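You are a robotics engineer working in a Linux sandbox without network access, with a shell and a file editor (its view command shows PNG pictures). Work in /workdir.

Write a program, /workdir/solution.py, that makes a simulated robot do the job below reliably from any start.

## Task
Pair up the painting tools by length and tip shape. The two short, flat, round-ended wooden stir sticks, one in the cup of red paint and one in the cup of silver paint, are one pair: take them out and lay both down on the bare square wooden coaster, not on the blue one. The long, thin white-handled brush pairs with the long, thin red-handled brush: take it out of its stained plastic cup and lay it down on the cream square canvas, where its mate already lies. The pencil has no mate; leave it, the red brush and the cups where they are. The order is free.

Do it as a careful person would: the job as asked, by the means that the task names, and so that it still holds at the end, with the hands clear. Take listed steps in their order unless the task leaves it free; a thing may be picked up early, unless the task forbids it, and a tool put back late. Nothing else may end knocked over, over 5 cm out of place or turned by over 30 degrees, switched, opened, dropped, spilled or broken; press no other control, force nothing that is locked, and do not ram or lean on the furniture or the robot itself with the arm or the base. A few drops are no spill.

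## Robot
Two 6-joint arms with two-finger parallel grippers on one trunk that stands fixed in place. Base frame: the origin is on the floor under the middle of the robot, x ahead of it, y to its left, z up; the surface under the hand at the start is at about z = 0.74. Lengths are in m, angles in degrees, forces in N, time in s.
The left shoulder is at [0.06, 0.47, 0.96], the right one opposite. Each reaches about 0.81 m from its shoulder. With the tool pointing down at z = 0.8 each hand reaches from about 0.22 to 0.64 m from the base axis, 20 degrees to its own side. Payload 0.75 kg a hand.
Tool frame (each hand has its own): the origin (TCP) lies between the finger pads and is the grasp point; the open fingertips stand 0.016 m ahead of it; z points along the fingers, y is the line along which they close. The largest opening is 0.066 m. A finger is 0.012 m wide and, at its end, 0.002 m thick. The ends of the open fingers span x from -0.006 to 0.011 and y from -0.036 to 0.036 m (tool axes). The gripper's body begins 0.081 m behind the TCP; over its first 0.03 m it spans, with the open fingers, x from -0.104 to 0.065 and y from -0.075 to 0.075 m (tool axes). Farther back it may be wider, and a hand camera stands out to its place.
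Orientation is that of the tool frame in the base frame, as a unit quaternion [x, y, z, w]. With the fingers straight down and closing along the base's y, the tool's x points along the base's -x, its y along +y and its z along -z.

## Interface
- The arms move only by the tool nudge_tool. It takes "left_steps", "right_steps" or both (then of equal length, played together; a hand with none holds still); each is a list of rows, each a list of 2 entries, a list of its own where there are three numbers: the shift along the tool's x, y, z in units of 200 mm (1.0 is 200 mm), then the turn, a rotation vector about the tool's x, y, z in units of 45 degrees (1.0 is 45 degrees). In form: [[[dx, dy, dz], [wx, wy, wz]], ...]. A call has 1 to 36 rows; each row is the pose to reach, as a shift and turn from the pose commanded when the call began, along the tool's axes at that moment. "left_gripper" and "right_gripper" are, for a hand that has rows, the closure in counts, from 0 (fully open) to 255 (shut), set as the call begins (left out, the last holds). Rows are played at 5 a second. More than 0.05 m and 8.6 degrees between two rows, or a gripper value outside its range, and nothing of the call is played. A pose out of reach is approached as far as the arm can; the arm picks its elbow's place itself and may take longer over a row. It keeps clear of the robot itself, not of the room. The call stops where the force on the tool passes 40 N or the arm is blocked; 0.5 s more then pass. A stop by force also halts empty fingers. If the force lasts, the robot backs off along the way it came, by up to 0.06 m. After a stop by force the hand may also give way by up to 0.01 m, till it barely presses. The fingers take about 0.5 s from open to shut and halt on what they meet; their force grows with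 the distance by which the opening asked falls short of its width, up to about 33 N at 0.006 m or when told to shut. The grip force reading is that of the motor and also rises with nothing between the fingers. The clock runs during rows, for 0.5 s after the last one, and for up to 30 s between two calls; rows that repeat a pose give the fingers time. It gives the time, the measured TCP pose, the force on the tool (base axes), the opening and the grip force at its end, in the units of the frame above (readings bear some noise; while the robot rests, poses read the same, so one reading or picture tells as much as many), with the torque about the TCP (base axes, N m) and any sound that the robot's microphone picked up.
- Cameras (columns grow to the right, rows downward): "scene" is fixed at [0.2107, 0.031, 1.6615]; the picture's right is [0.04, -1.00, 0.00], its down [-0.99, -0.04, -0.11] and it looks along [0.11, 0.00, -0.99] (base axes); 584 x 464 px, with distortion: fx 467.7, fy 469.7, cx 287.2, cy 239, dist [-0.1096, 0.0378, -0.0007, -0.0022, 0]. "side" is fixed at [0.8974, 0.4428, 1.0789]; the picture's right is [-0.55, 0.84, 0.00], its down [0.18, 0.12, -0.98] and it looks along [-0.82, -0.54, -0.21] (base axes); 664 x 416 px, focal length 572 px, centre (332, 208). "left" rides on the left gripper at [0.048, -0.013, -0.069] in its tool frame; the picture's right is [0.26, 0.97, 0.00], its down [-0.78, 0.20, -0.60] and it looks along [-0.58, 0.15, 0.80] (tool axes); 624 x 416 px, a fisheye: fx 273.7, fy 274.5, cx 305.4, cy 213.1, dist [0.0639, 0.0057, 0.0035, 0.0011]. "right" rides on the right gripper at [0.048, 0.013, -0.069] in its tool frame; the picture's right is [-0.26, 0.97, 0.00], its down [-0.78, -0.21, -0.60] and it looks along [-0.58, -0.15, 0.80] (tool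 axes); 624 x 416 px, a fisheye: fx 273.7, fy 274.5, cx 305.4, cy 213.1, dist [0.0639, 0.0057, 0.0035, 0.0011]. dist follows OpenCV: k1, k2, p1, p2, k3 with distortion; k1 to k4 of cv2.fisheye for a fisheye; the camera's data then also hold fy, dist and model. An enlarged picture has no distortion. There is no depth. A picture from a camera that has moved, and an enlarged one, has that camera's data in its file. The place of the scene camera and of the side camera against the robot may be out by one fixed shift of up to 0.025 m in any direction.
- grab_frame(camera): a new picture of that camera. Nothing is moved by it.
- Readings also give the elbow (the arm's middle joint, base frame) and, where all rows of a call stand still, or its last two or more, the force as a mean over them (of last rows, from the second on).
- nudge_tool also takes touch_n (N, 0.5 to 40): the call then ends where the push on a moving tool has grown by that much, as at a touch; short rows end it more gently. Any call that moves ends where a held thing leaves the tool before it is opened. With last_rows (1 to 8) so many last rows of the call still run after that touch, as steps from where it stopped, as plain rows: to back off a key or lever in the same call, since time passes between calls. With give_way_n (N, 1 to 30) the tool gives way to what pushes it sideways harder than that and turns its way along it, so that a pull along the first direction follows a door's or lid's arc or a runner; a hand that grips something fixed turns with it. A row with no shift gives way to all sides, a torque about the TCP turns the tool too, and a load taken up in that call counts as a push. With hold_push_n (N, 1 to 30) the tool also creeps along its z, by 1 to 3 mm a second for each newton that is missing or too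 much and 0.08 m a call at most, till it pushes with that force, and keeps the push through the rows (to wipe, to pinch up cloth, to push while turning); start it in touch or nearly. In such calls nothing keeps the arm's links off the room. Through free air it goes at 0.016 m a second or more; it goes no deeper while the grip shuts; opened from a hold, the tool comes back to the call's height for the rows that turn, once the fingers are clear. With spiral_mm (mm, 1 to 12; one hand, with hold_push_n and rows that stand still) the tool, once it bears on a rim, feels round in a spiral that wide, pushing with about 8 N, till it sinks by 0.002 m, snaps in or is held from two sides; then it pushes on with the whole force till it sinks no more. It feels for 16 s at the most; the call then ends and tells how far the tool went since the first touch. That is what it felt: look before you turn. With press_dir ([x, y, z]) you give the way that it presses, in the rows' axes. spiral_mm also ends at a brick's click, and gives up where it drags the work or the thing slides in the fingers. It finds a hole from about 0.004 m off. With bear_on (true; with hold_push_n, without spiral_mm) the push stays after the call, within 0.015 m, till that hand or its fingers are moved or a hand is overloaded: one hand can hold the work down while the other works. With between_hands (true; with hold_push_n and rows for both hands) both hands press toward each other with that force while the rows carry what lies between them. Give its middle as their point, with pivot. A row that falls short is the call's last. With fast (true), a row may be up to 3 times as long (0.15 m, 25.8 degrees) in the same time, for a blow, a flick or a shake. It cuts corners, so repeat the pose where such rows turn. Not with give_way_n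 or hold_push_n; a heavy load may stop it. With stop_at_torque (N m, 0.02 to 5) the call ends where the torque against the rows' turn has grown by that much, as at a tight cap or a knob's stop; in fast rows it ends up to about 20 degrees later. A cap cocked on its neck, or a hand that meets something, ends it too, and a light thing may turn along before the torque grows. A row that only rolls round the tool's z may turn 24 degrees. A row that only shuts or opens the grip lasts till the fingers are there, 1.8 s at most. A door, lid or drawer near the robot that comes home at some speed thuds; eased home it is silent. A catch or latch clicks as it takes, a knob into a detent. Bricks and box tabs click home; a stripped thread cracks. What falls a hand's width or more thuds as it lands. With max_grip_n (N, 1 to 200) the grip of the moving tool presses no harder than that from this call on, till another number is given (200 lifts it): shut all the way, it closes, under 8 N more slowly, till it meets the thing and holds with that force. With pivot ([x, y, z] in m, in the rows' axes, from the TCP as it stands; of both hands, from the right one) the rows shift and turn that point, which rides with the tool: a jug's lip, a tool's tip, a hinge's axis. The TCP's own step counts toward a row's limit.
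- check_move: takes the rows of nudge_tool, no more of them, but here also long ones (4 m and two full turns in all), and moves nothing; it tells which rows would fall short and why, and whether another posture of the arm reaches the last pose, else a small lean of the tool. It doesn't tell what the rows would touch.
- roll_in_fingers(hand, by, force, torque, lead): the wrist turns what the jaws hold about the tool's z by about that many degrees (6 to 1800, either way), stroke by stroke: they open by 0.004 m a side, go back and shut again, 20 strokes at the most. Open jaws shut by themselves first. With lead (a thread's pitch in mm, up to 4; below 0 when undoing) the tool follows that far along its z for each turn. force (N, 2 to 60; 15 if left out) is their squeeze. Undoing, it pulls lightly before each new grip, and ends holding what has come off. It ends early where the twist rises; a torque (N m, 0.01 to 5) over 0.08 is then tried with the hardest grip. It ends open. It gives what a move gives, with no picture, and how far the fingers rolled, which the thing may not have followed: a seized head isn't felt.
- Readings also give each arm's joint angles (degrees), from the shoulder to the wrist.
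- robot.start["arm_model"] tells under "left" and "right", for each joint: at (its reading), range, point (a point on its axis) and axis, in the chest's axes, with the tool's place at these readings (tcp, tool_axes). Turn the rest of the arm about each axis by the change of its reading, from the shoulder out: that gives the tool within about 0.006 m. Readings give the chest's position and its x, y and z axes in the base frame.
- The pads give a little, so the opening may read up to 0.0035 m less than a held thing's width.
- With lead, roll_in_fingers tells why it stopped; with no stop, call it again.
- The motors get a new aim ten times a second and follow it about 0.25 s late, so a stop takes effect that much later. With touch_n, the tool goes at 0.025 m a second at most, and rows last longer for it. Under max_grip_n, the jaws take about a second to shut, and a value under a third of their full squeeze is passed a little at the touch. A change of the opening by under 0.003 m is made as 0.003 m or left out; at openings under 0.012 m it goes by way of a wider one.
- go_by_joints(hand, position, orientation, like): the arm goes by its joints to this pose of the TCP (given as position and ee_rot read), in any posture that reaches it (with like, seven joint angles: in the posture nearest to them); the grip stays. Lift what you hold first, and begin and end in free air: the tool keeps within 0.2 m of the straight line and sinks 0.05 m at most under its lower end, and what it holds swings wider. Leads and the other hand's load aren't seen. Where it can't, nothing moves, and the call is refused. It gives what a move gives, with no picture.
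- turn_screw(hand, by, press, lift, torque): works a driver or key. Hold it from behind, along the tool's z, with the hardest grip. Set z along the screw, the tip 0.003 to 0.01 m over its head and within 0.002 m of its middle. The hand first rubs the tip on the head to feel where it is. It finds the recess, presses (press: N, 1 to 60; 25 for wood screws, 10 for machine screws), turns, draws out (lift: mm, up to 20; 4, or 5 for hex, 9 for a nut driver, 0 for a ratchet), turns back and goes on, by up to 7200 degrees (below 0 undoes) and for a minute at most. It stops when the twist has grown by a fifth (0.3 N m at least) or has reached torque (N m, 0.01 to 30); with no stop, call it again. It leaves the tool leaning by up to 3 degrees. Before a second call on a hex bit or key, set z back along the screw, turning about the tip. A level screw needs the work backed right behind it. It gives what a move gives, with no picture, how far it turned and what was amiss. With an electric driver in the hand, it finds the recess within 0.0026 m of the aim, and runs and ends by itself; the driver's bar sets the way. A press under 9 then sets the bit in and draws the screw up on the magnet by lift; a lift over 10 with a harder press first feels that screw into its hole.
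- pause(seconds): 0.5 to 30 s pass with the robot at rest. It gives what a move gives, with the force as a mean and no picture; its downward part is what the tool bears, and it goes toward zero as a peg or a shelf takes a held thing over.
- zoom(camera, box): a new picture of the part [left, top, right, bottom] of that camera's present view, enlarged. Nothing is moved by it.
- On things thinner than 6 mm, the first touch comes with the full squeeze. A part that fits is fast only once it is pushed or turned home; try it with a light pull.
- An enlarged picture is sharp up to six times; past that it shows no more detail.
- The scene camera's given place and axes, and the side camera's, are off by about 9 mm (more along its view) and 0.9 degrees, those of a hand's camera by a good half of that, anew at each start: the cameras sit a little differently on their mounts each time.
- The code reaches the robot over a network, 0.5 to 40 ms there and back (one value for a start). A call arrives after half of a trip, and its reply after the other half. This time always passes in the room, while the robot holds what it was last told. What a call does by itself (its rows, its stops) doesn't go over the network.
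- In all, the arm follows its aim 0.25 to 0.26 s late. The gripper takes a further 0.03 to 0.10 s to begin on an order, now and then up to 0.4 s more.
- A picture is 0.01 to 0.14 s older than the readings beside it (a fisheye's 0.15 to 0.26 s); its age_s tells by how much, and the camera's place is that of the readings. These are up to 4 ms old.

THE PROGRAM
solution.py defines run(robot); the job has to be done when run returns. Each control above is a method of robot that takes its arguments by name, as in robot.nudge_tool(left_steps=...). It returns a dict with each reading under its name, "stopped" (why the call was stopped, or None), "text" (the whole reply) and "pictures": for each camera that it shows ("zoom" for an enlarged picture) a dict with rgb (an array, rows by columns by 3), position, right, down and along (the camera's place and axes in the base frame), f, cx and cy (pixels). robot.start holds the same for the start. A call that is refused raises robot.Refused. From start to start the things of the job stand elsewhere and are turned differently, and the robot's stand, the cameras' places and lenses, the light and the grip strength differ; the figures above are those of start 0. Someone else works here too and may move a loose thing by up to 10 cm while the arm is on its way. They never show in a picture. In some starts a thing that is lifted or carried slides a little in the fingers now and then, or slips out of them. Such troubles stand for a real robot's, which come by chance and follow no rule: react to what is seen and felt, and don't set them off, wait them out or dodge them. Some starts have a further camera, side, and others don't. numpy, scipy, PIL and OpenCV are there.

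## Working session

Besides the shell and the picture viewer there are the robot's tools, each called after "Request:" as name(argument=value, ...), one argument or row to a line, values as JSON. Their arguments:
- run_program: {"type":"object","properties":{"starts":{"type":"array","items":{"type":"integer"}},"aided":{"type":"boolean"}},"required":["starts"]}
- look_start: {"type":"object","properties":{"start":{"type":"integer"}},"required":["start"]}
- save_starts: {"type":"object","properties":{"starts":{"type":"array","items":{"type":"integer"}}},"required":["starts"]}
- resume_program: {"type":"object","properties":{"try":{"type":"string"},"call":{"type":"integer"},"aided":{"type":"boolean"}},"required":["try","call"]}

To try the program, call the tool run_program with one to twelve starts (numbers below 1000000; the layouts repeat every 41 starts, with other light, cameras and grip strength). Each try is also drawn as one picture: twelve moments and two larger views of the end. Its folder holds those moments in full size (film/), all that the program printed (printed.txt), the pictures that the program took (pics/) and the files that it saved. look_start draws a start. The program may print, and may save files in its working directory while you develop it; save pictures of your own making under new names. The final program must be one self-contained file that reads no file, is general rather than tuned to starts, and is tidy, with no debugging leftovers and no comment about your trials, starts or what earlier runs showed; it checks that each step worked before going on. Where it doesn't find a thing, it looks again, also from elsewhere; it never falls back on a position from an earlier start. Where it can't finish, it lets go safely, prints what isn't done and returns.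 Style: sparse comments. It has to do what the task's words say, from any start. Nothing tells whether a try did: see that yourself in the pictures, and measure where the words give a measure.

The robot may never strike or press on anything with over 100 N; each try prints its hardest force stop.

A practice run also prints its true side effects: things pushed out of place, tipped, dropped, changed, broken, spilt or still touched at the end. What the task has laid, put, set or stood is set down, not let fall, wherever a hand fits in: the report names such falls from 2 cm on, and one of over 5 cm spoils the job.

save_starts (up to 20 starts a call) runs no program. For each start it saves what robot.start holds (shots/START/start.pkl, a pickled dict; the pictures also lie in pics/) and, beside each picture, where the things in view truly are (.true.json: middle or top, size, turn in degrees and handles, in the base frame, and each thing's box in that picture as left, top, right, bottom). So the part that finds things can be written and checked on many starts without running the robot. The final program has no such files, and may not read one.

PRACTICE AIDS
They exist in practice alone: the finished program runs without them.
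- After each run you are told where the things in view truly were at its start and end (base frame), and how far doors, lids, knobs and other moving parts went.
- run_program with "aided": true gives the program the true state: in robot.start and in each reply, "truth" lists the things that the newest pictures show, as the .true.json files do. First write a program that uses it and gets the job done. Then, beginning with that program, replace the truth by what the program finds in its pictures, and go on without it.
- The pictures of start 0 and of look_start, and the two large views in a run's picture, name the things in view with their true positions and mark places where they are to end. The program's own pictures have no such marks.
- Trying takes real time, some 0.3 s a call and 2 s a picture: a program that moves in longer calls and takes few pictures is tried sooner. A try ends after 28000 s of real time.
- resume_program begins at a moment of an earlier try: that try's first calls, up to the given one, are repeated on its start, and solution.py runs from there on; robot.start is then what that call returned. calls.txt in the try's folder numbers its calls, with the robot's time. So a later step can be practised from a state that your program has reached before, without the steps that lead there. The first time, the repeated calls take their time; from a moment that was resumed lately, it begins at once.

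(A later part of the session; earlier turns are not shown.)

```bash
cd /workdir; cat dev/fit.py
```

```text
def balanced(rgb):
    """Colours relative to the white table cover."""
    pixels = rgb[::3, ::3].reshape(-1, 3)
    dim = pixels.min(1)
    bright = pixels[dim >= 0.75 * np.percentile(dim, 93)]
    return (rgb / np.maximum(np.median(bright, 0), 1.0)).astype(np.float32)


def tints(image):
    """Brightness, red over green and green over blue."""
    total = image.sum(-1) / 3 + 0.05
    return image.mean(-1), (image[..., 0] - image[..., 1]) / total, (image[..., 1] - image[..., 2]) / total


def wooden(image):
    light, red, yellow = tints(image)
    tan = (ramp(red + yellow, 0.12, 0.22) * ramp(yellow - 0.35 * red, 0.0, 0.06)
           * ramp(red - 0.15 * yellow, -0.02, 0.03) * ramp(light, 0.12, 0.22))
    overexposed = ramp(image[..., 0], 0.95, 0.99) * ramp(yellow, 0.04, 0.1)
    return np.maximum(tan, overexposed)


def reddish(image):
    light, red, yellow = tints(image)
    return ramp(red - np.abs(yellow), 0.15, 0.45) * ramp(light, 0.04, 0.1)


def neutral(image):
    _, red, yellow = tints(image)
    return ramp(np.abs(red) + np.abs(yellow), 0.26, 0.14)


def pale(image):
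    return neutral(image) * ramp(image.mean(-1), 0.45, 0.65)


def grey(image):
    return neutral(image) * ramp(image.mean(-1), 0.92, 0.8)


def dark(image):
    return ramp(image.max(-1), 0.7, 0.4)


def sooty(image):
    return dark(image) * (1 - reddish(image))


def purple(image):
    _, red, yellow = tints(image)
    return ramp(np.minimum(red, -yellow), 0.0, 0.08) * (1 - reddish(image))


def grain_of(gx, gy, faint):
    """Edge directions as doubled angles, with strong and weak edges counting alike."""
    xx, yy, xy = (gx ** 2).sum(2), (gy ** 2).sum(2), (gx * gy).sum(2)
    return np.dstack([xx - yy, 2 * xy]) / (xx + yy + faint ** 2)[..., None]


def grain_along(tangents):
    return np.stack([tangents[..., 1] ** 2 - tangents[..., 0] ** 2, -2 * tangents[..., 0] * tangents[..., 1]], -1)


class Edges:
    """The edges of a view, and outlines fitted to them."""

    def __init__(self, view, hidden=None, faint=0.022):
        self.view, self.faint = view, faint
        self.sharp = balanced(view.rgb)
        self.image = cv2.GaussianBlur(self.sharp, (0, 0), 1.0)
        self.hidden = np.zeros((view.h, view.w), np.float32) if hidden is None else hidden.astype(np.float32)
        self.gx = cv2.Sobel(self.image, cv2.CV_32F, 1, 0) / 8
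        self.gy = cv2.Sobel(self.image, cv2.CV_32F, 0, 1) / 8
        self.grain = grain_of(self.gx, self.gy, faint) * (1 - self.hidden)[..., None]

    def trace(self, points, tangents):
        p = self.view.project(points)
        return p, unit(self.view.project(points + 2e-4 * tangents) - p)

    def open_at(self, p):
        return self.view.inside(p, 3) & (sample(self.hidden, p) < 0.05)

    def shows(self, colour, points):
        """How much of what is seen at these points has this colour."""
        p = self.view.project(points)
        return share(np.where(self.open_at(p), colour(sample(self.image, p)), np.nan))

    def scan(self, shape, seeds, anchor, radius, keep=5, step=3):
        """Slides each seed across the picture. Gives the best seeds with their shifts."""
        view = self.view
        scale = view.f[0] / ((anchor - view.origin) @ view.axes[:, 2])
        n = int(np.clip(radius * scale, step, 240) / step)
        pad = 2 * n * step + step
        grain = np.pad(cv2.GaussianBlur(self.grain, (0, 0), step * 0.8), ((pad, pad), (pad, pad), (0, 0)))
        scores = np.zeros((len(seeds), 2 * n + 1, 2 * n + 1), np.float32)
        for score, x in zip(scores, seeds):
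            points, tangents, weights = shape(x, view.origin)
            p, t = self.trace(points, tangents)
            near = view.inside(p, -n * step)
            for (u, v), (a, b) in zip(np.rint(p[near]).astype(int) + pad, (grain_along(t) * weights[:, None])[near]):
                patch = grain[v - n * step:v + n * step + 1:step, u - n * step:u + n * step + 1:step]
                score += patch[..., 0] * a + patch[..., 1] * b
        best, which = scores.max(0), scores.argmax(0)
        rows, cols = np.nonzero(best == ndimage.maximum_filter(best, 5))
        return [(np.array(seeds[which[rows[k], cols[k]]], float),
                 view.axes[:, :2] @ [cols[k] - n, rows[k] - n] * step / scale)
                for k in np.argsort(-best[rows, cols])[:keep]]

    def rank(self, points, tangents, weights):
        """Scores many placements of one outline at once."""
        p, t = self.trace(points, tangents)
        match = (sample(cv2.GaussianBlur(self.grain, (0, 0), 2.5), p) * grain_along(t)).sum(-1)
        return (match * self.view.inside(p)) @ weights

    def nearest(self, p, t, radius):
        normal = np.column_stack([-t[:, 1], t[:, 0]])
        offsets = np.arange(-radius - 0.5, radius + 0.6, 0.5)
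        line = p[:, None] + normal[:, None] * offsets[:, None]
        slope = sum(sample(self.gx, line + k * t[:, None]) * normal[:, None, :1]
                    + sample(self.gy, line + k * t[:, None]) * normal[:, None, 1:] for k in (-2.0, 0.0, 2.0)) / 3
        size = np.linalg.norm(slope, axis=2)
        before, here, after = size[:, :-2], size[:, 1:-1], size[:, 2:]
        merit = (here >= before) * (here > after) * here / (here + 2 * self.faint)
        i, k = np.arange(len(p)), (merit * np.exp(-0.6 * (offsets[1:-1] / radius) ** 2)).argmax(1)
        fine = 0.25 * (before[i, k] - after[i, k]) / np.minimum(before[i, k] - 2 * here[i, k] + after[i, k], -1e-9)
        return normal, offsets[1:-1][k] + np.clip(fine, -0.5, 0.5), ramp(merit[i, k], 0.12, 0.4)

    def refine(self, shape, x, spread, radii=(9, 6, 4, 3, 2.5, 2.5)):
        """Gives the fitted parameters, a score and how well each point lies on an edge (nan if hidden)."""
        x, eye = np.array(x, float), self.view.origin
        for radius in radii:
            points, tangents, weights = shape(x, eye)
            p, t = self.trace(points, tangents)
            normal, offset, trust = self.nearest(p, t, radius)
            trust = trust * weights * self.open_at(p)
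            jacobian = np.column_stack([((self.view.project(shape(x + d, eye)[0]) - p) * normal).sum(1) / 0.01
                                        for d in np.diag(spread * 0.01)])
            move, soft = np.zeros(len(x)), max(0.8, radius / 3.5)
            for k in range(4):
                miss = offset - jacobian @ move
                w = trust / (1 + (miss / soft) ** 2 * (k > 0)) / (2.0 * soft) ** 2
                move = np.linalg.solve(jacobian.T @ (w[:, None] * jacobian) + np.eye(len(x)),
                                       jacobian.T @ (w * offset) - x / spread)
            x = x + move * spread
        points, tangents, weights = shape(x, eye)
        p, t = self.trace(points, tangents)
        _, offset, trust = self.nearest(p, t, 3.0)
        support = np.where(self.open_at(p), trust * np.exp(-0.5 * (offset / 1.5) ** 2), np.nan)
        return x, float(np.nansum(support * weights) - 0.5 * np.sum((x / spread) ** 2)), support


def share(support):
    seen = np.isfinite(support)
    return float(support[seen].mean()) if seen.sum() >= 4 else 0.0


Surface = namedtuple("Surface", "name side top colour")
COASTER = Surface("wooden coaster", 0.095, TABLE + 0.006, wooden)
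CANVAS = Surface("canvas", 0.2, TABLE + 0.036, pale)

Cup = namedtuple("Cup", "radius height bead")
PAPER_CUP, PLASTIC_CUP = Cup(0.028, 0.055, 0.001), Cup(0.027, 0.06, 0.001)


class Stick:
    """The build of a tool, measured from its clean end, and how it leans in a cup."""

    flat, length, half_thick = True, 0.114, 0.001
    profile = ([0.0, 0.114], [0.00475, 0.00475])
    cup, tilt, middle, in_view = PAPER_CUP, 36.0, (0.0175, 0.051), 0.058
    grip, spacing, goal = 0.02, 0.031, COASTER
    clean, marked = np.linspace(0.004, 0.05, 12), np.linspace(0.08, 0.108, 12)

    def __init__(self, name, handle, mark, paint):
        self.name, self.handle, self.mark, self.paint = name, handle, mark, paint

    def outline(self, tip, axes, eye, length):
        """axes: x from the clean end toward the other, y across, z out of the upper face."""
        ends = [(tip, -1.0)] + ([(tip + axes[:, 0] * self.length, 1.0)] if length >= self.length and self.flat else [])
        s = np.linspace(0.005, min(length, self.length - 0.005), int(length / 0.0025))
        half, wide = np.interp(s, *self.profile)[:, None], self.profile[1][0]
        spine = tip + s[:, None] * axes[:, 0]
        across = axes[:, 1] if self.flat else unit(np.cross(eye - tip, axes[:, 0]))
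        points = [spine + across * half, spine - across * half]
        tangents = [np.tile(axes[:, 0], (2 * len(s), 1))]
        outward = [np.tile(across, (len(s), 1)), np.tile(-across, (len(s), 1))]
        a = np.radians(np.linspace(-66, 66, 7))[:, None]
        for end, sign in ends:
            out, deep = (sign * axes[:, 0], 0.0045) if self.flat else (unit(np.cross(eye - tip, across)), wide)
            points.append(end - sign * axes[:, 0] * deep + out * deep * np.cos(a) + across * wide * np.sin(a))
            tangents.append(unit(across * wide * np.cos(a) - out * deep * np.sin(a)))
            outward.append(out * wide * np.cos(a) + across * deep * np.sin(a))
        points, outward = np.vstack(points), np.vstack(outward)
        if self.flat:
            sight = unit(eye - points)
            lean = -(sight * unit(outward)).sum(1) * np.sign(sight @ axes[:, 2])
            points = points + np.clip(lean * 30, -1, 1)[:, None] * self.half_thick * axes[:, 2]
        return points, np.vstack(tangents), np.r_[np.ones(2 * len(s)), np.full(len(points) - 2 * len(s), 2.0)]


class Brush(Stick):
    flat, length, half_thick = False, 0.16, 0.004
    profile = ([0.0, 0.01, 0.03, 0.05, 0.07, 0.09, 0.094, 0.148, 0.16],
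               [0.0024, 0.0029, 0.0035, 0.0039, 0.004, 0.004, 0.0038, 0.0033, 0.001])
    cup, tilt, middle, in_view = PLASTIC_CUP, 30.0, (0.0253, 0.074), 0.116
    grip, spacing, goal = 0.05, 0.045, CANVAS
    clean, marked = np.linspace(0.008, 0.08, 12), np.linspace(0.096, 0.114, 8)


TOOLS = (Brush("white brush", pale, dark, purple),
         Stick("silver stir stick", wooden, grey, sooty),
         Stick("red stir stick", wooden, reddish, reddish))


class Rod:
    """Where a tool is: its clean end, its axes and the middle of its cup's rim, if it stands in one."""

    def __init__(self, tool, tip, axes, rim=None, upright=np.eye(3)):
        self.tool, self.tip, self.axes, self.rim, self.upright = tool, tip, axes, rim, upright
        self.standing = rim is not None
        self.middle = self.at(tool.length / 2)

    @staticmethod
    def through(tool, middle, azimuth, slope, rim=None):
        axes = turn(UP * np.radians(azimuth)) @ turn([0.0, np.radians(slope), 0.0])
        return Rod(tool, middle - axes[:, 0] * tool.length / 2, axes, rim)

    @staticmethod
    def leaning(tool, place, azimuth):
        foot = np.r_[place[:2], TABLE]
        middle = foot - heading(azimuth) * tool.middle[0] + UP * tool.middle[1]
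        return Rod.through(tool, middle, azimuth, 90 - tool.tilt, foot + UP * tool.cup.height)

    def at(self, distance):
        return self.tip + np.multiply.outer(distance, self.axes[:, 0])

    def spine(self):
        return self.at(np.linspace(0, self.tool.length, 17))

    def extent(self):
        if not self.standing:
            return self.spine()
        return np.vstack([self.tip, self.rim + heading(np.arange(0, 360, 45)) * self.tool.cup.radius])

    def moved(self, x):
        pivot, spin = self.rim if self.standing else self.middle, turn(x[3:6])
        return Rod(self.tool, pivot + x[:3] + spin @ (self.tip - pivot), spin @ self.axes @ turn([x[6], 0.0, 0.0]),
                   pivot + x[:3] if self.standing else None, spin @ self.upright)

    def shape(self, x, eye):
        rod, tool = self.moved(x), self.tool
        points, tangents, weights = tool.outline(rod.tip, rod.axes, eye, tool.in_view if rod.standing else tool.length)
        if rod.standing:
            ring, along, ones = rim_outline(rod.rim + x[7:10], rod.upright, tool.cup, x[10:12], eye)
            return np.vstack([points, ring]), np.vstack([tangents, along]), np.r_[weights, ones / 2]
        return points, tangents, weights

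    def likeness(self, edges):
        """How well the colours along it suit the tool."""
        clean = edges.shows(self.tool.handle, self.at(self.tool.clean))
        if self.standing and self.tool.flat:
            return clean
        return min(clean, edges.shows(self.tool.mark, self.at(self.tool.marked)))


RIM_POINTS = 72


def rim_outline(centre, axes, cup, oval, eye):
    a = np.linspace(0, 2 * np.pi, RIM_POINTS // 2, endpoint=False)[:, None]
    ring = centre + (axes[:, 0] * np.cos(a) + axes[:, 1] * np.sin(a)) * (
        cup.radius + oval[0] * np.cos(2 * a) + oval[1] * np.sin(2 * a))
    along = axes[:, 1] * np.cos(a) - axes[:, 0] * np.sin(a)
    out = unit(np.cross(along, eye - ring)) * cup.bead
    return np.vstack([ring + out, ring - out]), np.vstack([along, along]), np.ones(RIM_POINTS)


def locate_rod(edges, rod, spread, angles):
    """Fits a tool, with its cup's rim, near where it is expected. Gives it and the support for the fit."""
    eye, tool, angles = edges.view.origin, rod.tool, np.radians(np.broadcast_to(angles, 3))
    radius = 2.2 * spread[0] + 0.1 * angles[0]
    spread = np.r_[spread, angles, 0.12 if tool.flat else 1e-3]
    starts = []
    if rod.standing:
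        spread = np.r_[spread, [0.0015] * 3, 0.001, 0.001]
        points, tangents, weights = tool.outline(rod.tip, rod.axes, eye, tool.in_view)
        spins = np.random.default_rng(0).normal(0, 1.3, (4000, 3)) * angles
        spins[:, 2] = wrap(spins[:, 2], 2 * np.pi)
        turns = Rotation.from_rotvec(spins).as_matrix().transpose(0, 2, 1)

        def rim(x, _):
            return rim_outline(rod.rim + x[:3], rod.upright, tool.cup, x[3:], eye)

        seeds = [np.r_[unit(rod.rim - eye) * d, 0, 0] for d in np.linspace(-0.7, 0.7, 7) * radius]
        for x, shift in edges.scan(rim, seeds, rod.rim, radius, keep=4):
            x[:3] += shift
            x = edges.refine(rim, x, np.r_[spread[:3] + 0.05 * angles[0], 0.001, 0.001], (6, 4, 3))[0]
            scores = edges.rank(rod.rim + x[:3] + (points - rod.rim) @ turns, tangents @ turns, weights)
            for k in np.argsort(0.3 * ((spins / angles) ** 2).sum(1) - scores)[:2]:
                starts.append(np.r_[x[:3], spins[k], np.zeros(4), turn(-2 * UP * spins[k, 2])[:2, :2] @ x[3:]])
    else:
        seeds = [np.r_[unit(rod.middle - eye) * d * spread[2], rod.axes[:, 1] * b * angles[0] + UP * a * angles[2], 0]
                 for d in (-1.5, 0.0, 1.5) for a in np.linspace(-2, 2, 9) for b in (-1.2, 0.0, 1.2)]
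        for x, shift in edges.scan(rod.shape, seeds, rod.middle, radius, keep=8):
            x[:3] += shift
            starts.append(x)
    fits = [edges.refine(rod.shape, x, spread) for x in starts]
    x, _, support = max(fits, key=lambda fit: fit[1] + 20 * rod.moved(fit[0]).likeness(edges))
    LOG('  rod', tool.name, x[:3] * 1e3, np.degrees(x[3:7]), share(support[:-RIM_POINTS] if rod.standing else support), share(support[-RIM_POINTS:]) if rod.standing else '', 'like', rod.moved(x).likeness(edges))
    if rod.standing:
        return rod.moved(x), min(share(support[:-RIM_POINTS]), 1.6 * share(support[-RIM_POINTS:]))
    return rod.moved(x), share(support)


class Square:
    """The coaster or the canvas, by the middle of its top."""

    def __init__(self, surface, centre, axes, marks=None):
        self.surface, self.centre, self.axes, self.marks = surface, centre, axes, marks or {}

    def place(self, local):
        return self.centre + local @ self.axes.T

    def local(self, points):
        return (points - self.centre) @ self.axes

    def covers(self, points, border=0.0):
        return np.abs(self.local(points)[..., :2]).max(-1) < self.surface.side / 2 + border

    def spread(self, part, count=7):
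        steps = np.linspace(-0.5, 0.5, count) * part * self.surface.side
        return self.place(lattice(steps, steps, (0.0,)))

    def moved(self, x):
        return Square(self.surface, self.centre + x[:3], turn(x[3:6]) @ self.axes, self.marks)

    def sides(self):
        outward = np.repeat(heading(np.arange(0, 360, 90)), 20, 0) @ self.axes.T
        tangents = np.cross(self.axes[:, 2], outward)
        steps = np.tile(np.linspace(-0.46, 0.46, 20), 4)[:, None]
        return self.centre + (outward / 2 + tangents * steps) * self.surface.side, tangents, outward

    def shape(self, x, eye):
        square = self.moved(x)
        points, tangents, outward = square.sides()
        facing = ((eye - self.centre) * outward).sum(1) > self.surface.side / 2
        drop = facing[:, None] * (self.surface.top - TABLE) * square.axes[:, 2]
        return points - drop, tangents, np.ones(len(points))


def finger_mask(view, p, axes, gap):
    section = [(0.005, 0.002, FINGER_TIP), (0.013, 0.011, -0.014), (0.021, 0.028, -0.042)]
    mask = np.zeros((view.h, view.w), np.uint8)
    for side in (-1, 1):
        hull = np.vstack([lattice((-x, x), side * (gap / 2 + np.array([0.0, y])), (z,)) for x, y, z in section])
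        pixels = np.clip(view.project(p + hull @ axes.T), -5e3, 5e3)
        cv2.fillConvexPoly(mask, cv2.convexHull(np.rint(pixels).astype(np.int32)), 1)
    return cv2.dilate(mask, np.ones((11, 11), np.uint8))


def fingertip_outline():
    points, tangents, y = [], [], OPEN / 2
    lines = (((0.005, y, FINGER_TIP), (-0.005, y, FINGER_TIP), 0.2, 5),
             ((0.005, y + 0.0008, FINGER_TIP), (0.0123, y + 0.01, -0.014), 0.05, 10),
             ((-0.005, y, FINGER_TIP), (-0.013, y + 0.0015, -0.014), 0.05, 10))
    for side in (-1, 1):
        for a, b, first, count in lines:
            a, b = np.multiply(a, (1, side, 1)), np.multiply(b, (1, side, 1))
            points += [a + (b - a) * t for t in np.linspace(first, 0.8, count)]
            tangents += [unit(b - a)] * count
    return np.array(points), np.array(tangents)


def fit_mount(view, p, axes):
    """How a hand camera lies against its stated place, seen from the open fingers: a shift and a turn in tool axes."""
    points, tangents = fingertip_outline()
    eye = axes.T @ (view.origin - p)

    def shape(x, _):
        spin = turn(x[3:6])
        return p + ((points - eye - x[:3]) @ spin + eye) @ axes.T, tangents @ spin @ axes.T, np.ones(len(points))

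    edges = Edges(view, faint=0.1)
    seeds = [np.r_[axes.T @ view.axes[:, 2] * d, np.zeros(3)] for d in np.arange(-0.021, 0.022, 0.003)]
    fits = []
    for x, shift in edges.scan(shape, seeds, p + axes[:, 2] * FINGER_TIP, 0.014, step=2):
        x[:3] -= axes.T @ shift
        fits.append(edges.refine(shape, x, np.repeat([0.006, 0.007], 3), (5, 4, 3, 2.5, 2.5)))
    x, _, support = max(fits, key=lambda fit: fit[1])
    return x, min(share(half) for half in np.split(support, 2))
```

```bash
cd /workdir; cat dev/find.py
```

```text
class Overhead:
    """A view redrawn as from straight above, true for things at the height of centre."""

    def __init__(self, edges, centre, reach, cell=0.0025):
        n = np.ceil(np.broadcast_to(reach, 2) / cell).astype(int)
        fine = np.dstack(np.mgrid[-2 * n[0]:2 * n[0] + 2, -2 * n[1]:2 * n[1] + 2, 0:1][..., 0])
        points = centre + (fine - [0.5, 0.5, 0.0]) * cell / 2
        pixels = edges.view.project(points)
        size = (2 * n[1] + 1, 2 * n[0] + 1)
        self.cell, self.points = cell, cv2.resize(points, size, interpolation=cv2.INTER_AREA)
        self.image = cv2.resize(sample(edges.sharp, pixels), size, interpolation=cv2.INTER_AREA)
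        self.seen = cv2.erode(edges.open_at(pixels)[::2, ::2].astype(np.float32), np.ones((3, 3), np.uint8))
        gx, gy = (cv2.Sobel(self.image, cv2.CV_32F, *order) / 8 for order in ((0, 1), (1, 0)))
        self.grain = cv2.GaussianBlur(grain_of(gx, gy, 0.025) * self.seen[..., None], (0, 0), 0.8)

    def mean(self, field, offsets, weights=1.0):
        """For each cell, the mean of field at these offsets from it."""
        cells = np.rint(offsets[:, :2] / self.cell).astype(int)
        n = np.abs(cells).max()
        kernel = np.zeros((2 * n + 1, 2 * n + 1), np.float32)
        np.add.at(kernel, tuple((cells + n).T), weights / len(cells))
        return cv2.filter2D((field * self.seen).astype(np.float32), -1, kernel, borderType=cv2.BORDER_CONSTANT)

    def edged(self, offsets, tangents):
        return sum(self.mean(self.grain[..., k], offsets, grain_along(tangents)[:, k]) for k in (0, 1))

    def peaks(self, score, azimuths, keep, apart):
        """The best places for a pattern, as (score, place, azimuth)."""
        best, which = np.full(self.seen.shape, -np.inf), np.zeros(self.seen.shape)
        for azimuth in azimuths:
            scores = score(azimuth)
            which[scores > best] = azimuth
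            best = np.maximum(best, scores)
        rows, cols = np.nonzero(best == ndimage.maximum_filter(best, 2 * int(apart / self.cell) + 1))
        return [(best[rows[k], cols[k]], self.points[rows[k], cols[k]], which[rows[k], cols[k]])
                for k in np.argsort(-best[rows, cols])[:keep]]


WORK_MIDDLE, WORK_REACH = np.array([0.5, 0.0, 0.0]), (0.33, 0.62)


def workspace(frame, z):
    return Overhead(frame, WORK_MIDDLE + UP * z, WORK_REACH)


def guess_squares(top, surface, azimuths, keep=3):
    colour = surface.colour(top.image)
    brush = cv2.dilate(reddish(top.image), np.ones((5, 5), np.uint8))

    def score(azimuth):
        square = Square(surface, np.zeros(3), turn(UP * np.radians(azimuth)))
        points, tangents, outward = square.sides()
        inner = top.mean(colour, square.spread(0.86, 15))
        if surface is COASTER:
            return top.edged(points, tangents) + 0.6 * inner - 0.4 * top.mean(colour, points + outward * 0.009)
        return top.edged(points, tangents) + 0.4 * inner + 0.2 * ramp(top.mean(brush, square.spread(0.9, 21)), 0, 0.02)

    return [(value, Square(surface, place, turn(UP * np.radians(azimuth))))
            for value, place, azimuth in top.peaks(score, azimuths, keep, 0.03)]


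def fit_square(edges, square, spread, angle):
    """Gives the fitted square, and the support for each of its sides (0 where hidden)."""
    spread = np.r_[spread, np.radians([angle, angle, 5.0])]
    depths = [np.r_[unit(square.centre - edges.view.origin) * d * spread[2], np.zeros(3)] for d in (0.0, -1.0, 1.0)]
    x, _, support = max((edges.refine(square.shape, x, spread, (22, 14, 9, 6, 4, 3, 2.5)) for x in depths),
                        key=lambda fit: fit[1])
    sides = np.array([share(side) for side in np.split(support, 4)])
    LOG('  square', square.surface.name, square.centre, x[:3] * 1e3, np.degrees(x[3:]), sides, edges.shows(square.surface.colour, square.moved(x).spread(0.8)))
    return square.moved(x), sides


def find_square(camera, frame, surface):
    """Gives the square and a close-up of it in which it lies at its true height, or None."""
    for value, guess in guess_squares(workspace(frame, surface.top), surface, np.arange(0, 90, 3.0)):
        LOG('  guess', surface.name, value, guess.centre)
        if value < 0.5:
            break
        edges = camera.close_up(guess.spread(1.0, 2), 0.035)
        square, sides = fit_square(edges, guess, [0.008, 0.008, 0.015], camera.doubt)
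        if sides.min() > 0.2 and sides.mean() > 0.5 and edges.shows(surface.colour, square.spread(0.8)) > 0.6:
            centre, level = edges.view.at_height(square.centre, surface.top), levelling(square.axes[:, 2])
            edges.view.origin = centre + level @ (edges.view.origin - square.centre)
            edges.view.axes = level @ edges.view.axes
            square = Square(surface, centre, level @ square.axes)
            if surface is CANVAS:
                square.marks = find_marks(edges, square)
            return square, edges
    return None


def refind_coaster(camera, coaster):
    """The coaster as a hand camera sees it from just above, levelled about the hand. Also gives that turn."""
    frame, p = camera.frame(), camera.hand.p
    fits = []
    for _, guess in guess_squares(Overhead(frame, coaster.centre, 0.14, 0.002), COASTER,
                                  bearing(coaster.axes[:, 0]) + np.arange(-44, 46, 4.0)):
        fitted, sides = fit_square(frame, guess, [0.008, 0.008, 0.008], camera.doubt)
        if np.sort(sides)[1] > 0.4 and sides.sum() > 2.0 and frame.shows(wooden, fitted.spread(0.8)) > 0.5:
            fits.append((sides.sum(), fitted))
    if not fits:
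        return None
    fitted = max(fits, key=lambda fit: fit[0])[1]
    level = levelling(fitted.axes[:, 2])
    return Square(COASTER, p + level @ (fitted.centre - p), level @ fitted.axes, coaster.marks), level


def find_marks(edges, canvas):
    """The red and the black parts of the brush that lies on the canvas, in the canvas's axes."""
    top = Overhead(edges, canvas.centre + UP * 0.004, 0.14, 0.002)
    over = (top.seen > 0) & canvas.covers(top.points, -0.008)
    return {colour: canvas.local(top.points[over & (colour(top.image) > 0.6)]) for colour in (reddish, sooty)}


def refind_canvas(camera, canvas):
    """From just above, the canvas's pale edges hardly show, so it is placed by the brush on it."""
    top = Overhead(camera.frame(), canvas.centre + UP * 0.004, 0.17, 0.002)
    matched = seen = 0.0
    for colour, local in canvas.marks.items():
        if len(local):
            field = cv2.dilate(colour(top.image), np.ones((3, 3), np.uint8))
            matched = matched + top.mean(field - 0.7 * ndimage.uniform_filter(field, 15), local @ canvas.axes.T)
            seen = seen + top.mean(top.seen, local @ canvas.axes.T)
    distance = np.linalg.norm(top.points - canvas.centre, axis=2)
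    cell = np.unravel_index(np.argmax(matched - 3.0 * distance), distance.shape)
    LOG('  marks', top.points[cell] - canvas.centre, matched[cell], seen[cell])
    if matched[cell] < max(0.15, 0.25 * seen[cell]):
        return None
    return Square(CANVAS, top.points[cell] - UP * 0.004, canvas.axes, canvas.marks), np.eye(3)


def find_cups(frame):
    """Round rims of a cup's size, each with how much it shows of every tool's paint."""
    top = workspace(frame, TABLE + PAPER_CUP.height)
    radial = heading(np.arange(0, 360, 5.0))
    rims = top.edged(np.vstack([radial * 0.024, radial * 0.027]), np.tile(np.cross(UP, radial), (2, 1)))
    cups = []
    for value, place, _ in top.peaks(lambda _: rims, (0,), 10, 0.04):
        inside = place + np.vstack([radial * 0.008, radial * 0.016])
        if value > 0.22:
            cups.append((value, place, {tool: frame.shows(tool.paint, inside) for tool in TOOLS}))
    LOG('  cups', [(round(float(v), 2), p[:2].round(3).tolist(), np.round(list(c.values()), 1).tolist()) for v, p, c in cups])
    return cups


def find_standing(camera, cups, tool):
    for _, place, _ in sorted(cups, key=lambda cup: -cup[0] - np.sqrt(cup[2][tool]))[:3]:
        tips = np.array([Rod.leaning(tool, place, azimuth).tip for azimuth in range(0, 360, 45)])
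        edges = camera.close_up(np.vstack([tips, place]), 0.012)
        rod, support = locate_rod(edges, Rod.leaning(tool, place, 0.0), [0.006, 0.006, 0.02],
                                  (camera.doubt + 1.0, camera.doubt + 1.0, 150.0))
        inside = rod.rim + heading(np.arange(0, 360, 10)) * 0.013
        if support > 0.5 and rod.likeness(edges) > 0.5 and (not tool.flat or edges.shows(tool.paint, inside) > 0.3):
            return Rod.leaning(tool, edges.view.at_height(rod.rim, TABLE + tool.cup.height), bearing(rod.axes[:, 0]))
    return None


def guess_lying(top, tool, keep):
    handle, mark = tool.handle(top.image), tool.mark(top.image)

    def score(azimuth):
        rod = Rod.through(tool, np.zeros(3), azimuth, 0.0)
        points, tangents, _ = tool.outline(rod.tip, rod.axes, UP, tool.length)
        marked, side = rod.at(tool.marked), rod.axes[:, 1] * 0.0095
        contrast = top.mean(mark, np.vstack([marked, marked + side, marked - side]),
                            np.repeat([3.0, -1.5, -1.5], len(marked)))
        return (top.edged(points, tangents) + 0.5 * contrast) * (0.2 + 0.8 * top.mean(handle, rod.at(tool.clean)))

    return [(value, Rod.through(tool, place, azimuth, 0.0))
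            for value, place, azimuth in top.peaks(score, np.arange(0, 360, 5.0), keep, 0.012)]


def confirm_lying(edges, guess, spread, angles):
    rod, support = locate_rod(edges, guess, spread, angles)
    return rod if support > 0.45 and rod.likeness(edges) > 0.5 else None


def find_laid(square, edges, tool):
    """The tool lying on or against the square of this close-up, or None."""
    top = Overhead(edges, square.centre + UP * tool.half_thick, square.surface.side / 2 + 0.07, 0.0015)
    for value, guess in guess_lying(top, tool, 3):
        LOG('  laid?', tool.name, value, guess.middle)
        rod = value > 0.25 and confirm_lying(edges, guess, [0.003, 0.003, 0.002], (1.0, 1.0, 2.0))
        if rod:
            return rod
    return None


def find_lying(camera, frame, tool, squares):
    for value, guess in guess_lying(workspace(frame, TABLE + 0.005), tool, 5):
        LOG('  lying?', tool.name, value, guess.middle)
        if value < 0.2:
            break
        edges = camera.close_up(guess.extent(), 0.03)
        rod = confirm_lying(edges, guess, [0.005, 0.005, 0.025], (4.0, 4.0, 3.0))
        if rod:
            floor = max([TABLE] + [square.surface.top for square in squares
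                                   if square.covers(edges.view.at_height(rod.middle, square.surface.top), 0.01)])
            return Rod.through(tool, edges.view.at_height(rod.middle, floor + tool.half_thick),
                               bearing(rod.axes[:, 0]), 0.0)
    return None


def find_clutter(frame):
    """Points where something other than the bare table shows: all of them, and those of bulky things."""
    top = workspace(frame, TABLE + 0.02)
    busy = ((pale(top.image) < 0.4) & (top.seen > 0)).astype(np.uint8)
    disc = cv2.getStructuringElement(cv2.MORPH_ELLIPSE, (9, 9))
    bulky = cv2.morphologyEx(cv2.morphologyEx(busy, cv2.MORPH_CLOSE, np.ones((3, 3), np.uint8)), cv2.MORPH_OPEN, disc)
    return top.points[(busy > 0) | (top.seen == 0)], top.points[bulky > 0]


class Camera:
    """The fixed camera, shifted to agree with what the hands have measured."""

    doubt = 1.0

    def __init__(self, robot, name):
        self.robot, self.name = robot, name
        self.lens = View(robot.start["pictures"][name])
        self.shift = np.zeros(3)

    def stated(self):
        return copy.copy(self.lens)

    def corrected(self, view):
        view.origin = view.origin + self.shift
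        return view

    def hidden(self, view):
        return None

    def edges(self, picture):
        view = self.corrected(View(picture))
        return Edges(view, self.hidden(view))

    def frame(self):
        return self.edges(self.robot.grab_frame(camera=self.name)["pictures"][self.name])

    def close_up(self, points, border):
        """An enlarged picture round these points."""
        view = self.corrected(self.stated())
        pixels = view.project(np.vstack([points + sign * border * view.axes[:, k] for sign in (-1, 1) for k in (0, 1)]))
        low, high, size = pixels.min(0), pixels.max(0), np.array([view.w, view.h])
        half = np.clip((high - low).max() / 2, view.w / 12, 190)
        middle = np.clip((low + high) / 2, half, size - half)
        box = [int(v) for v in np.r_[middle - half, middle + half]]
        return self.edges(self.robot.zoom(camera=self.name, box=box)["pictures"]["zoom"])


class HandCamera(Camera):
    """A hand's camera, placed where the fingers show it to be."""

    doubt = 4.0

    def __init__(self, robot, hand):
        super().__init__(robot, hand.name)
        self.hand, self.mount, self.certainty = hand, np.zeros(6), 0.0
        self.seat = hand.axes.T @ (self.lens.origin - hand.p), hand.axes.T @ self.lens.axes

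    def stated(self):
        view = copy.copy(self.lens)
        view.origin, view.axes = self.hand.p + self.hand.axes @ self.seat[0], self.hand.axes @ self.seat[1]
        return view

    def corrected(self, view):
        view.origin = view.origin + self.hand.axes @ self.mount[:3]
        view.axes = turn(self.hand.axes @ self.mount[3:]) @ view.axes
        return view

    def hidden(self, view):
        return finger_mask(view, self.hand.p, self.hand.axes, self.hand.gap)

    def calibrate(self):
        if self.certainty < 0.8 and self.hand.gap > OPEN - 0.002:
            view = View(self.robot.grab_frame(camera=self.name)["pictures"][self.name])
            mount, certainty = fit_mount(view, self.hand.p, self.hand.axes)
            LOG('  mount', mount[:3] * 1e3, certainty)
            if certainty > max(self.certainty, 0.55):
                self.mount, self.certainty = mount, certainty
```

```bash
cd /workdir; cat dev/plan.py
```

```text
class Layout:
    """What one survey of the table has found."""

    def __init__(self):
        self.squares, self.rods, self.cups = {}, {}, []
        self.busy = self.bulky = np.zeros((0, 3))

    def shift(self, by):
        self.squares = {surface: square.moved(np.r_[by, 0, 0, 0]) for surface, square in self.squares.items()}
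        self.rods = {tool: rod.moved(np.r_[by, np.zeros(4)]) for tool, rod in self.rods.items()}
        self.cups = [cup + by for cup in self.cups]
        self.busy, self.bulky = self.busy + by, self.bulky + by

    def knows(self, tool):
        return tool in self.rods and tool.goal in self.squares

    def done(self, tool):
        if not self.knows(tool) or self.rods[tool].standing:
            return False
        rod, square = self.rods[tool], self.squares[tool.goal]
        return square.covers(rod.middle, -0.012) and square.covers(rod.spine()).mean() > 0.64

    def company(self, tool):
        """Points of what already lies where this tool is to go."""
        square = self.squares[tool.goal]
        points = [square.place(local[::4]) for local in square.marks.values()]
        points += [rod.spine() for other, rod in self.rods.items()
                   if other is not tool and not rod.standing and square.covers(rod.spine(), 0.01).any()]
        return np.vstack(points + [np.zeros((0, 3))])


class Terrain:
    """Heights of what stands on the table, widened for safety. Unknown things may be low or tall."""

    CELL, CORNER, CELLS = 0.005, np.array([-0.2, -0.9]), (260, 360)

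    def __init__(self, layout, without):
        known = [lattice(np.arange(-0.2, 0.17, 0.01), np.arange(-0.9, 0.9, 0.01), (0.835,))]
        known += [square.spread(1.0, 30) for square in layout.squares.values()]
        known += [rod.spine() + UP * tool.half_thick for tool, rod in layout.rods.items() if tool is not without]
        known += [np.r_[cup[:2], TABLE + PLASTIC_CUP.height] + heading(np.arange(0, 360, 15)) * radius
                  for cup in layout.cups for radius in (0.01, 0.028)]
        unknown = layout.bulky
        for square in layout.squares.values():
            unknown = unknown[~square.covers(unknown, 0.012)]
        for cup in layout.cups:
            unknown = unknown[np.linalg.norm(unknown[:, :2] - cup[:2], axis=1) > 0.05]
        self.low, self.tall = (self.heights(np.vstack(known + [unknown * [1, 1, 0] + UP * (TABLE + height)]))
                               for height in (0.036, 0.1))

    def cells(self, points):
        cells = np.rint((points[:, :2] - self.CORNER) / self.CELL).astype(int)
        return tuple(np.clip(cells, 0, np.array(self.CELLS) - 1).T)

    def heights(self, points):
        grid = np.full(self.CELLS, TABLE, np.float32)
        np.maximum.at(grid, self.cells(points), points[:, 2])
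        for k in range(7):
            kernel = cv2.getStructuringElement(cv2.MORPH_RECT if k % 2 else cv2.MORPH_CROSS, (3, 3))
            grid = np.maximum(grid, cv2.dilate(grid, kernel) - (0.0 if k < 3 else 0.015))
        return grid

    def room(self, points, tall=False):
        return float((points[:, 2] - (self.tall if tall else self.low)[self.cells(points)]).min())


HAND_BODY = np.vstack([
    lattice((-0.02, 0.02), (-0.03, 0.0, 0.03), (-0.045,)),
    lattice((-0.03, 0.03), np.linspace(-0.075, 0.075, 7), (-0.081, -0.111)),
    lattice((-0.104, -0.08, -0.055), (-0.03, 0.0, 0.03), (-0.081, -0.14)),
    lattice((0.045, 0.065), (-0.025, 0.0, 0.025), (-0.064, -0.085, -0.111)),
    lattice((-0.045, 0.045), (-0.04, 0.0, 0.04), (-0.15, -0.2))])
FINGER_ENDS = lattice((-0.005, 0.005), (-0.008, 0.008), (FINGER_TIP,))
NARROW = 0.028
HOVER = 0.035
STAND_OFF = 0.085


class Hold:
    """How a tool sits in the fingers: gripped so far from its clean end, at this angle to them and this far out."""

    def __init__(self, tool, station, angle, depth):
        self.tool, self.station, self.angle, self.depth = tool, station, angle, depth
        a = np.radians(angle)
        along, across = np.array([-np.sin(a), 0.0, np.cos(a)]), np.array([0.0, np.sign(angle), 0.0])
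        self.axes = np.column_stack([along, across, np.cross(along, across)])
        self.tip = np.array([0.0, 0.0, depth]) - along * station

    @staticmethod
    def of(rod, p, axes):
        tip, along = axes.T @ (rod.tip - p), axes.T @ rod.axes[:, 0]
        station = -tip[0] / along[0]
        return Hold(rod.tool, station, np.degrees(np.arctan2(-along[0], along[2])), tip[2] + station * along[2])

    def hand_for(self, rod):
        axes = rod.axes @ self.axes.T
        return rod.tip - axes @ self.tip, axes

    def rod_in(self, p, axes):
        return Rod(self.tool, p + axes @ self.tip, axes @ self.axes)

    def laying(self, spot, azimuth, dip):
        """The hand's pose with the fingertips and the tool's far end on the surface and its middle over spot."""
        slope, lever = 0.0, max(self.tool.length - self.station, 0.06)
        for _ in range(3):
            rod = Rod.through(self.tool, spot, azimuth, slope + dip)
            p, axes = self.hand_for(rod)
            lift = spot[2] - (p + FINGER_ENDS @ axes.T)[:, 2].min()
            slope = np.degrees(np.clip((rod.at(self.station)[2] + lift - spot[2] - self.tool.half_thick) / lever, 0, 0.3))
        return p + UP * lift, axes


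def strain(reach, terrain, poses):
    """How awkward these poses are for an arm; inf if one is out of reach or touches something."""
    margin, points = np.inf, []
    for p, axes in poses:
        angles, elbow, wrist = reach.solve(p, axes)
        margin = min(margin, reach.margin(angles))
        if margin < 2:
            return np.inf
        points += [p + HAND_BODY @ axes.T, wrist + np.linspace(0, 0.8, 7)[:, None] * (elbow - wrist) - UP * 0.045]
    points = np.vstack(points)
    room = terrain.room(points)
    if room < 0.004:
        return np.inf
    return (3 * ramp(margin, 22, 0) ** 2 + 4 * ramp(room, 0.045, 0) ** 2
            + 0.6 * ramp(terrain.room(points, tall=True), 0.0, -0.02))


def way_out(rod):
    """The shift that takes a tool out of its cup, or off what it lies on."""
    if not rod.standing:
        return UP * 0.03
    direction = UP * 1.3 - rod.axes[:, 0]
    return direction * (rod.rim[2] + 0.024 - rod.at(rod.tool.length)[2]) / direction[2]


def grips(hands, terrain, rod):
    """The ways to take a tool, easiest first, as (cost, hand, hold)."""
    tool = rod.tool
    if rod.standing:
        holds = [(((angle - 60) / 25) ** 2 + 2.0 * (sign < 0), Hold(tool, tool.grip, sign * angle, 0.004))
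                 for angle in range(30, 76, 4) for sign in (1, -1)]
    else:
        holds = [(((angle - 90) / 20) ** 2 + 0.5 * (sign < 0) + 0.2 * abs(k),
                  Hold(tool, tool.grip + 0.02 + 0.017 * k, sign * angle, FINGER_TIP - tool.half_thick))
                 for angle in (90, 78, 66, 54) for sign in (1, -1) for k in (-1, 0, 1)]
    options = []
    for hand in hands:
        for cost, hold in holds:
            p, axes = hold.hand_for(rod)
            cost += strain(hand.reach, terrain, [(p, axes), (p - axes[:, 2] * STAND_OFF, axes), (p + way_out(rod), axes)])
            if not rod.standing:
                cost += 4 * ramp(terrain.room(p + lattice((0.0,), (-0.012, 0.012), (0.0,)) @ axes.T), 0.008, -0.03)
            if np.isfinite(cost):
                options.append((cost, hand, hold))
    return sorted(options, key=lambda option: option[0])


def lanes(tool, square, company, first_of_two):
    """The places for a tool on a square, best first, as (cost, spot, azimuth)."""
    half, azimuths = square.surface.side / 2, bearing(square.axes[:, 0]) + np.arange(5, 360, 10)
    offsets = np.array([-0.5, 0.5]) * tool.spacing if first_of_two else np.linspace(-0.68, 0.68, 25) * half
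    if len(company) > 2:
        along = np.linalg.svd(company[:, :2] - company[:, :2].mean(0), full_matrices=False)[2][0]
        azimuths = bearing(along) + np.arange(0, 360, 10)
    places = []
    for azimuth in azimuths:
        for offset in offsets:
            spot = square.centre + heading(azimuth + 90) * offset
            spine = Rod.through(tool, spot, azimuth, 0.0).spine()
            gap = np.linalg.norm(spine[:, None, :2] - company[:, :2], axis=2).min(initial=1.0)
            places.append((1.5 * (offset / half) ** 2 + 2 * (1 - square.covers(spine).mean())
                           + 9 * ramp(gap, tool.spacing, 0.3 * tool.spacing) ** 1.5, spot, azimuth))
    return sorted(places, key=lambda place: place[0])


Plan = namedtuple("Plan", "cost hand hold spot azimuth dip")


def best_plan(terrain, options, places, afterwards=lambda spot, azimuth: 0.0):
    """Pairs a grip with a place. With a dip, the tool's far end lands first and it turns in the fingers."""
    best = Plan(np.inf, *[None] * 5)
    for place_cost, spot, azimuth in places:
        later = None
        for grip_cost, hand, hold in options:
            for dip in (0.0, 8.0, 16.0):
                cost = place_cost + grip_cost + dip / 6
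                if cost + (later or 0.0) >= best.cost:
                    break
                p, axes = hold.laying(spot, azimuth, dip)
                cost += strain(hand.reach, terrain, [(p, axes), (p + UP * HOVER, axes)])
                if cost < best.cost:
                    later = afterwards(spot, azimuth) if later is None else later
                    if cost + later < best.cost:
                        best = Plan(cost + later, hand, hold, spot, azimuth, dip)
    return best if best.hand else None
```

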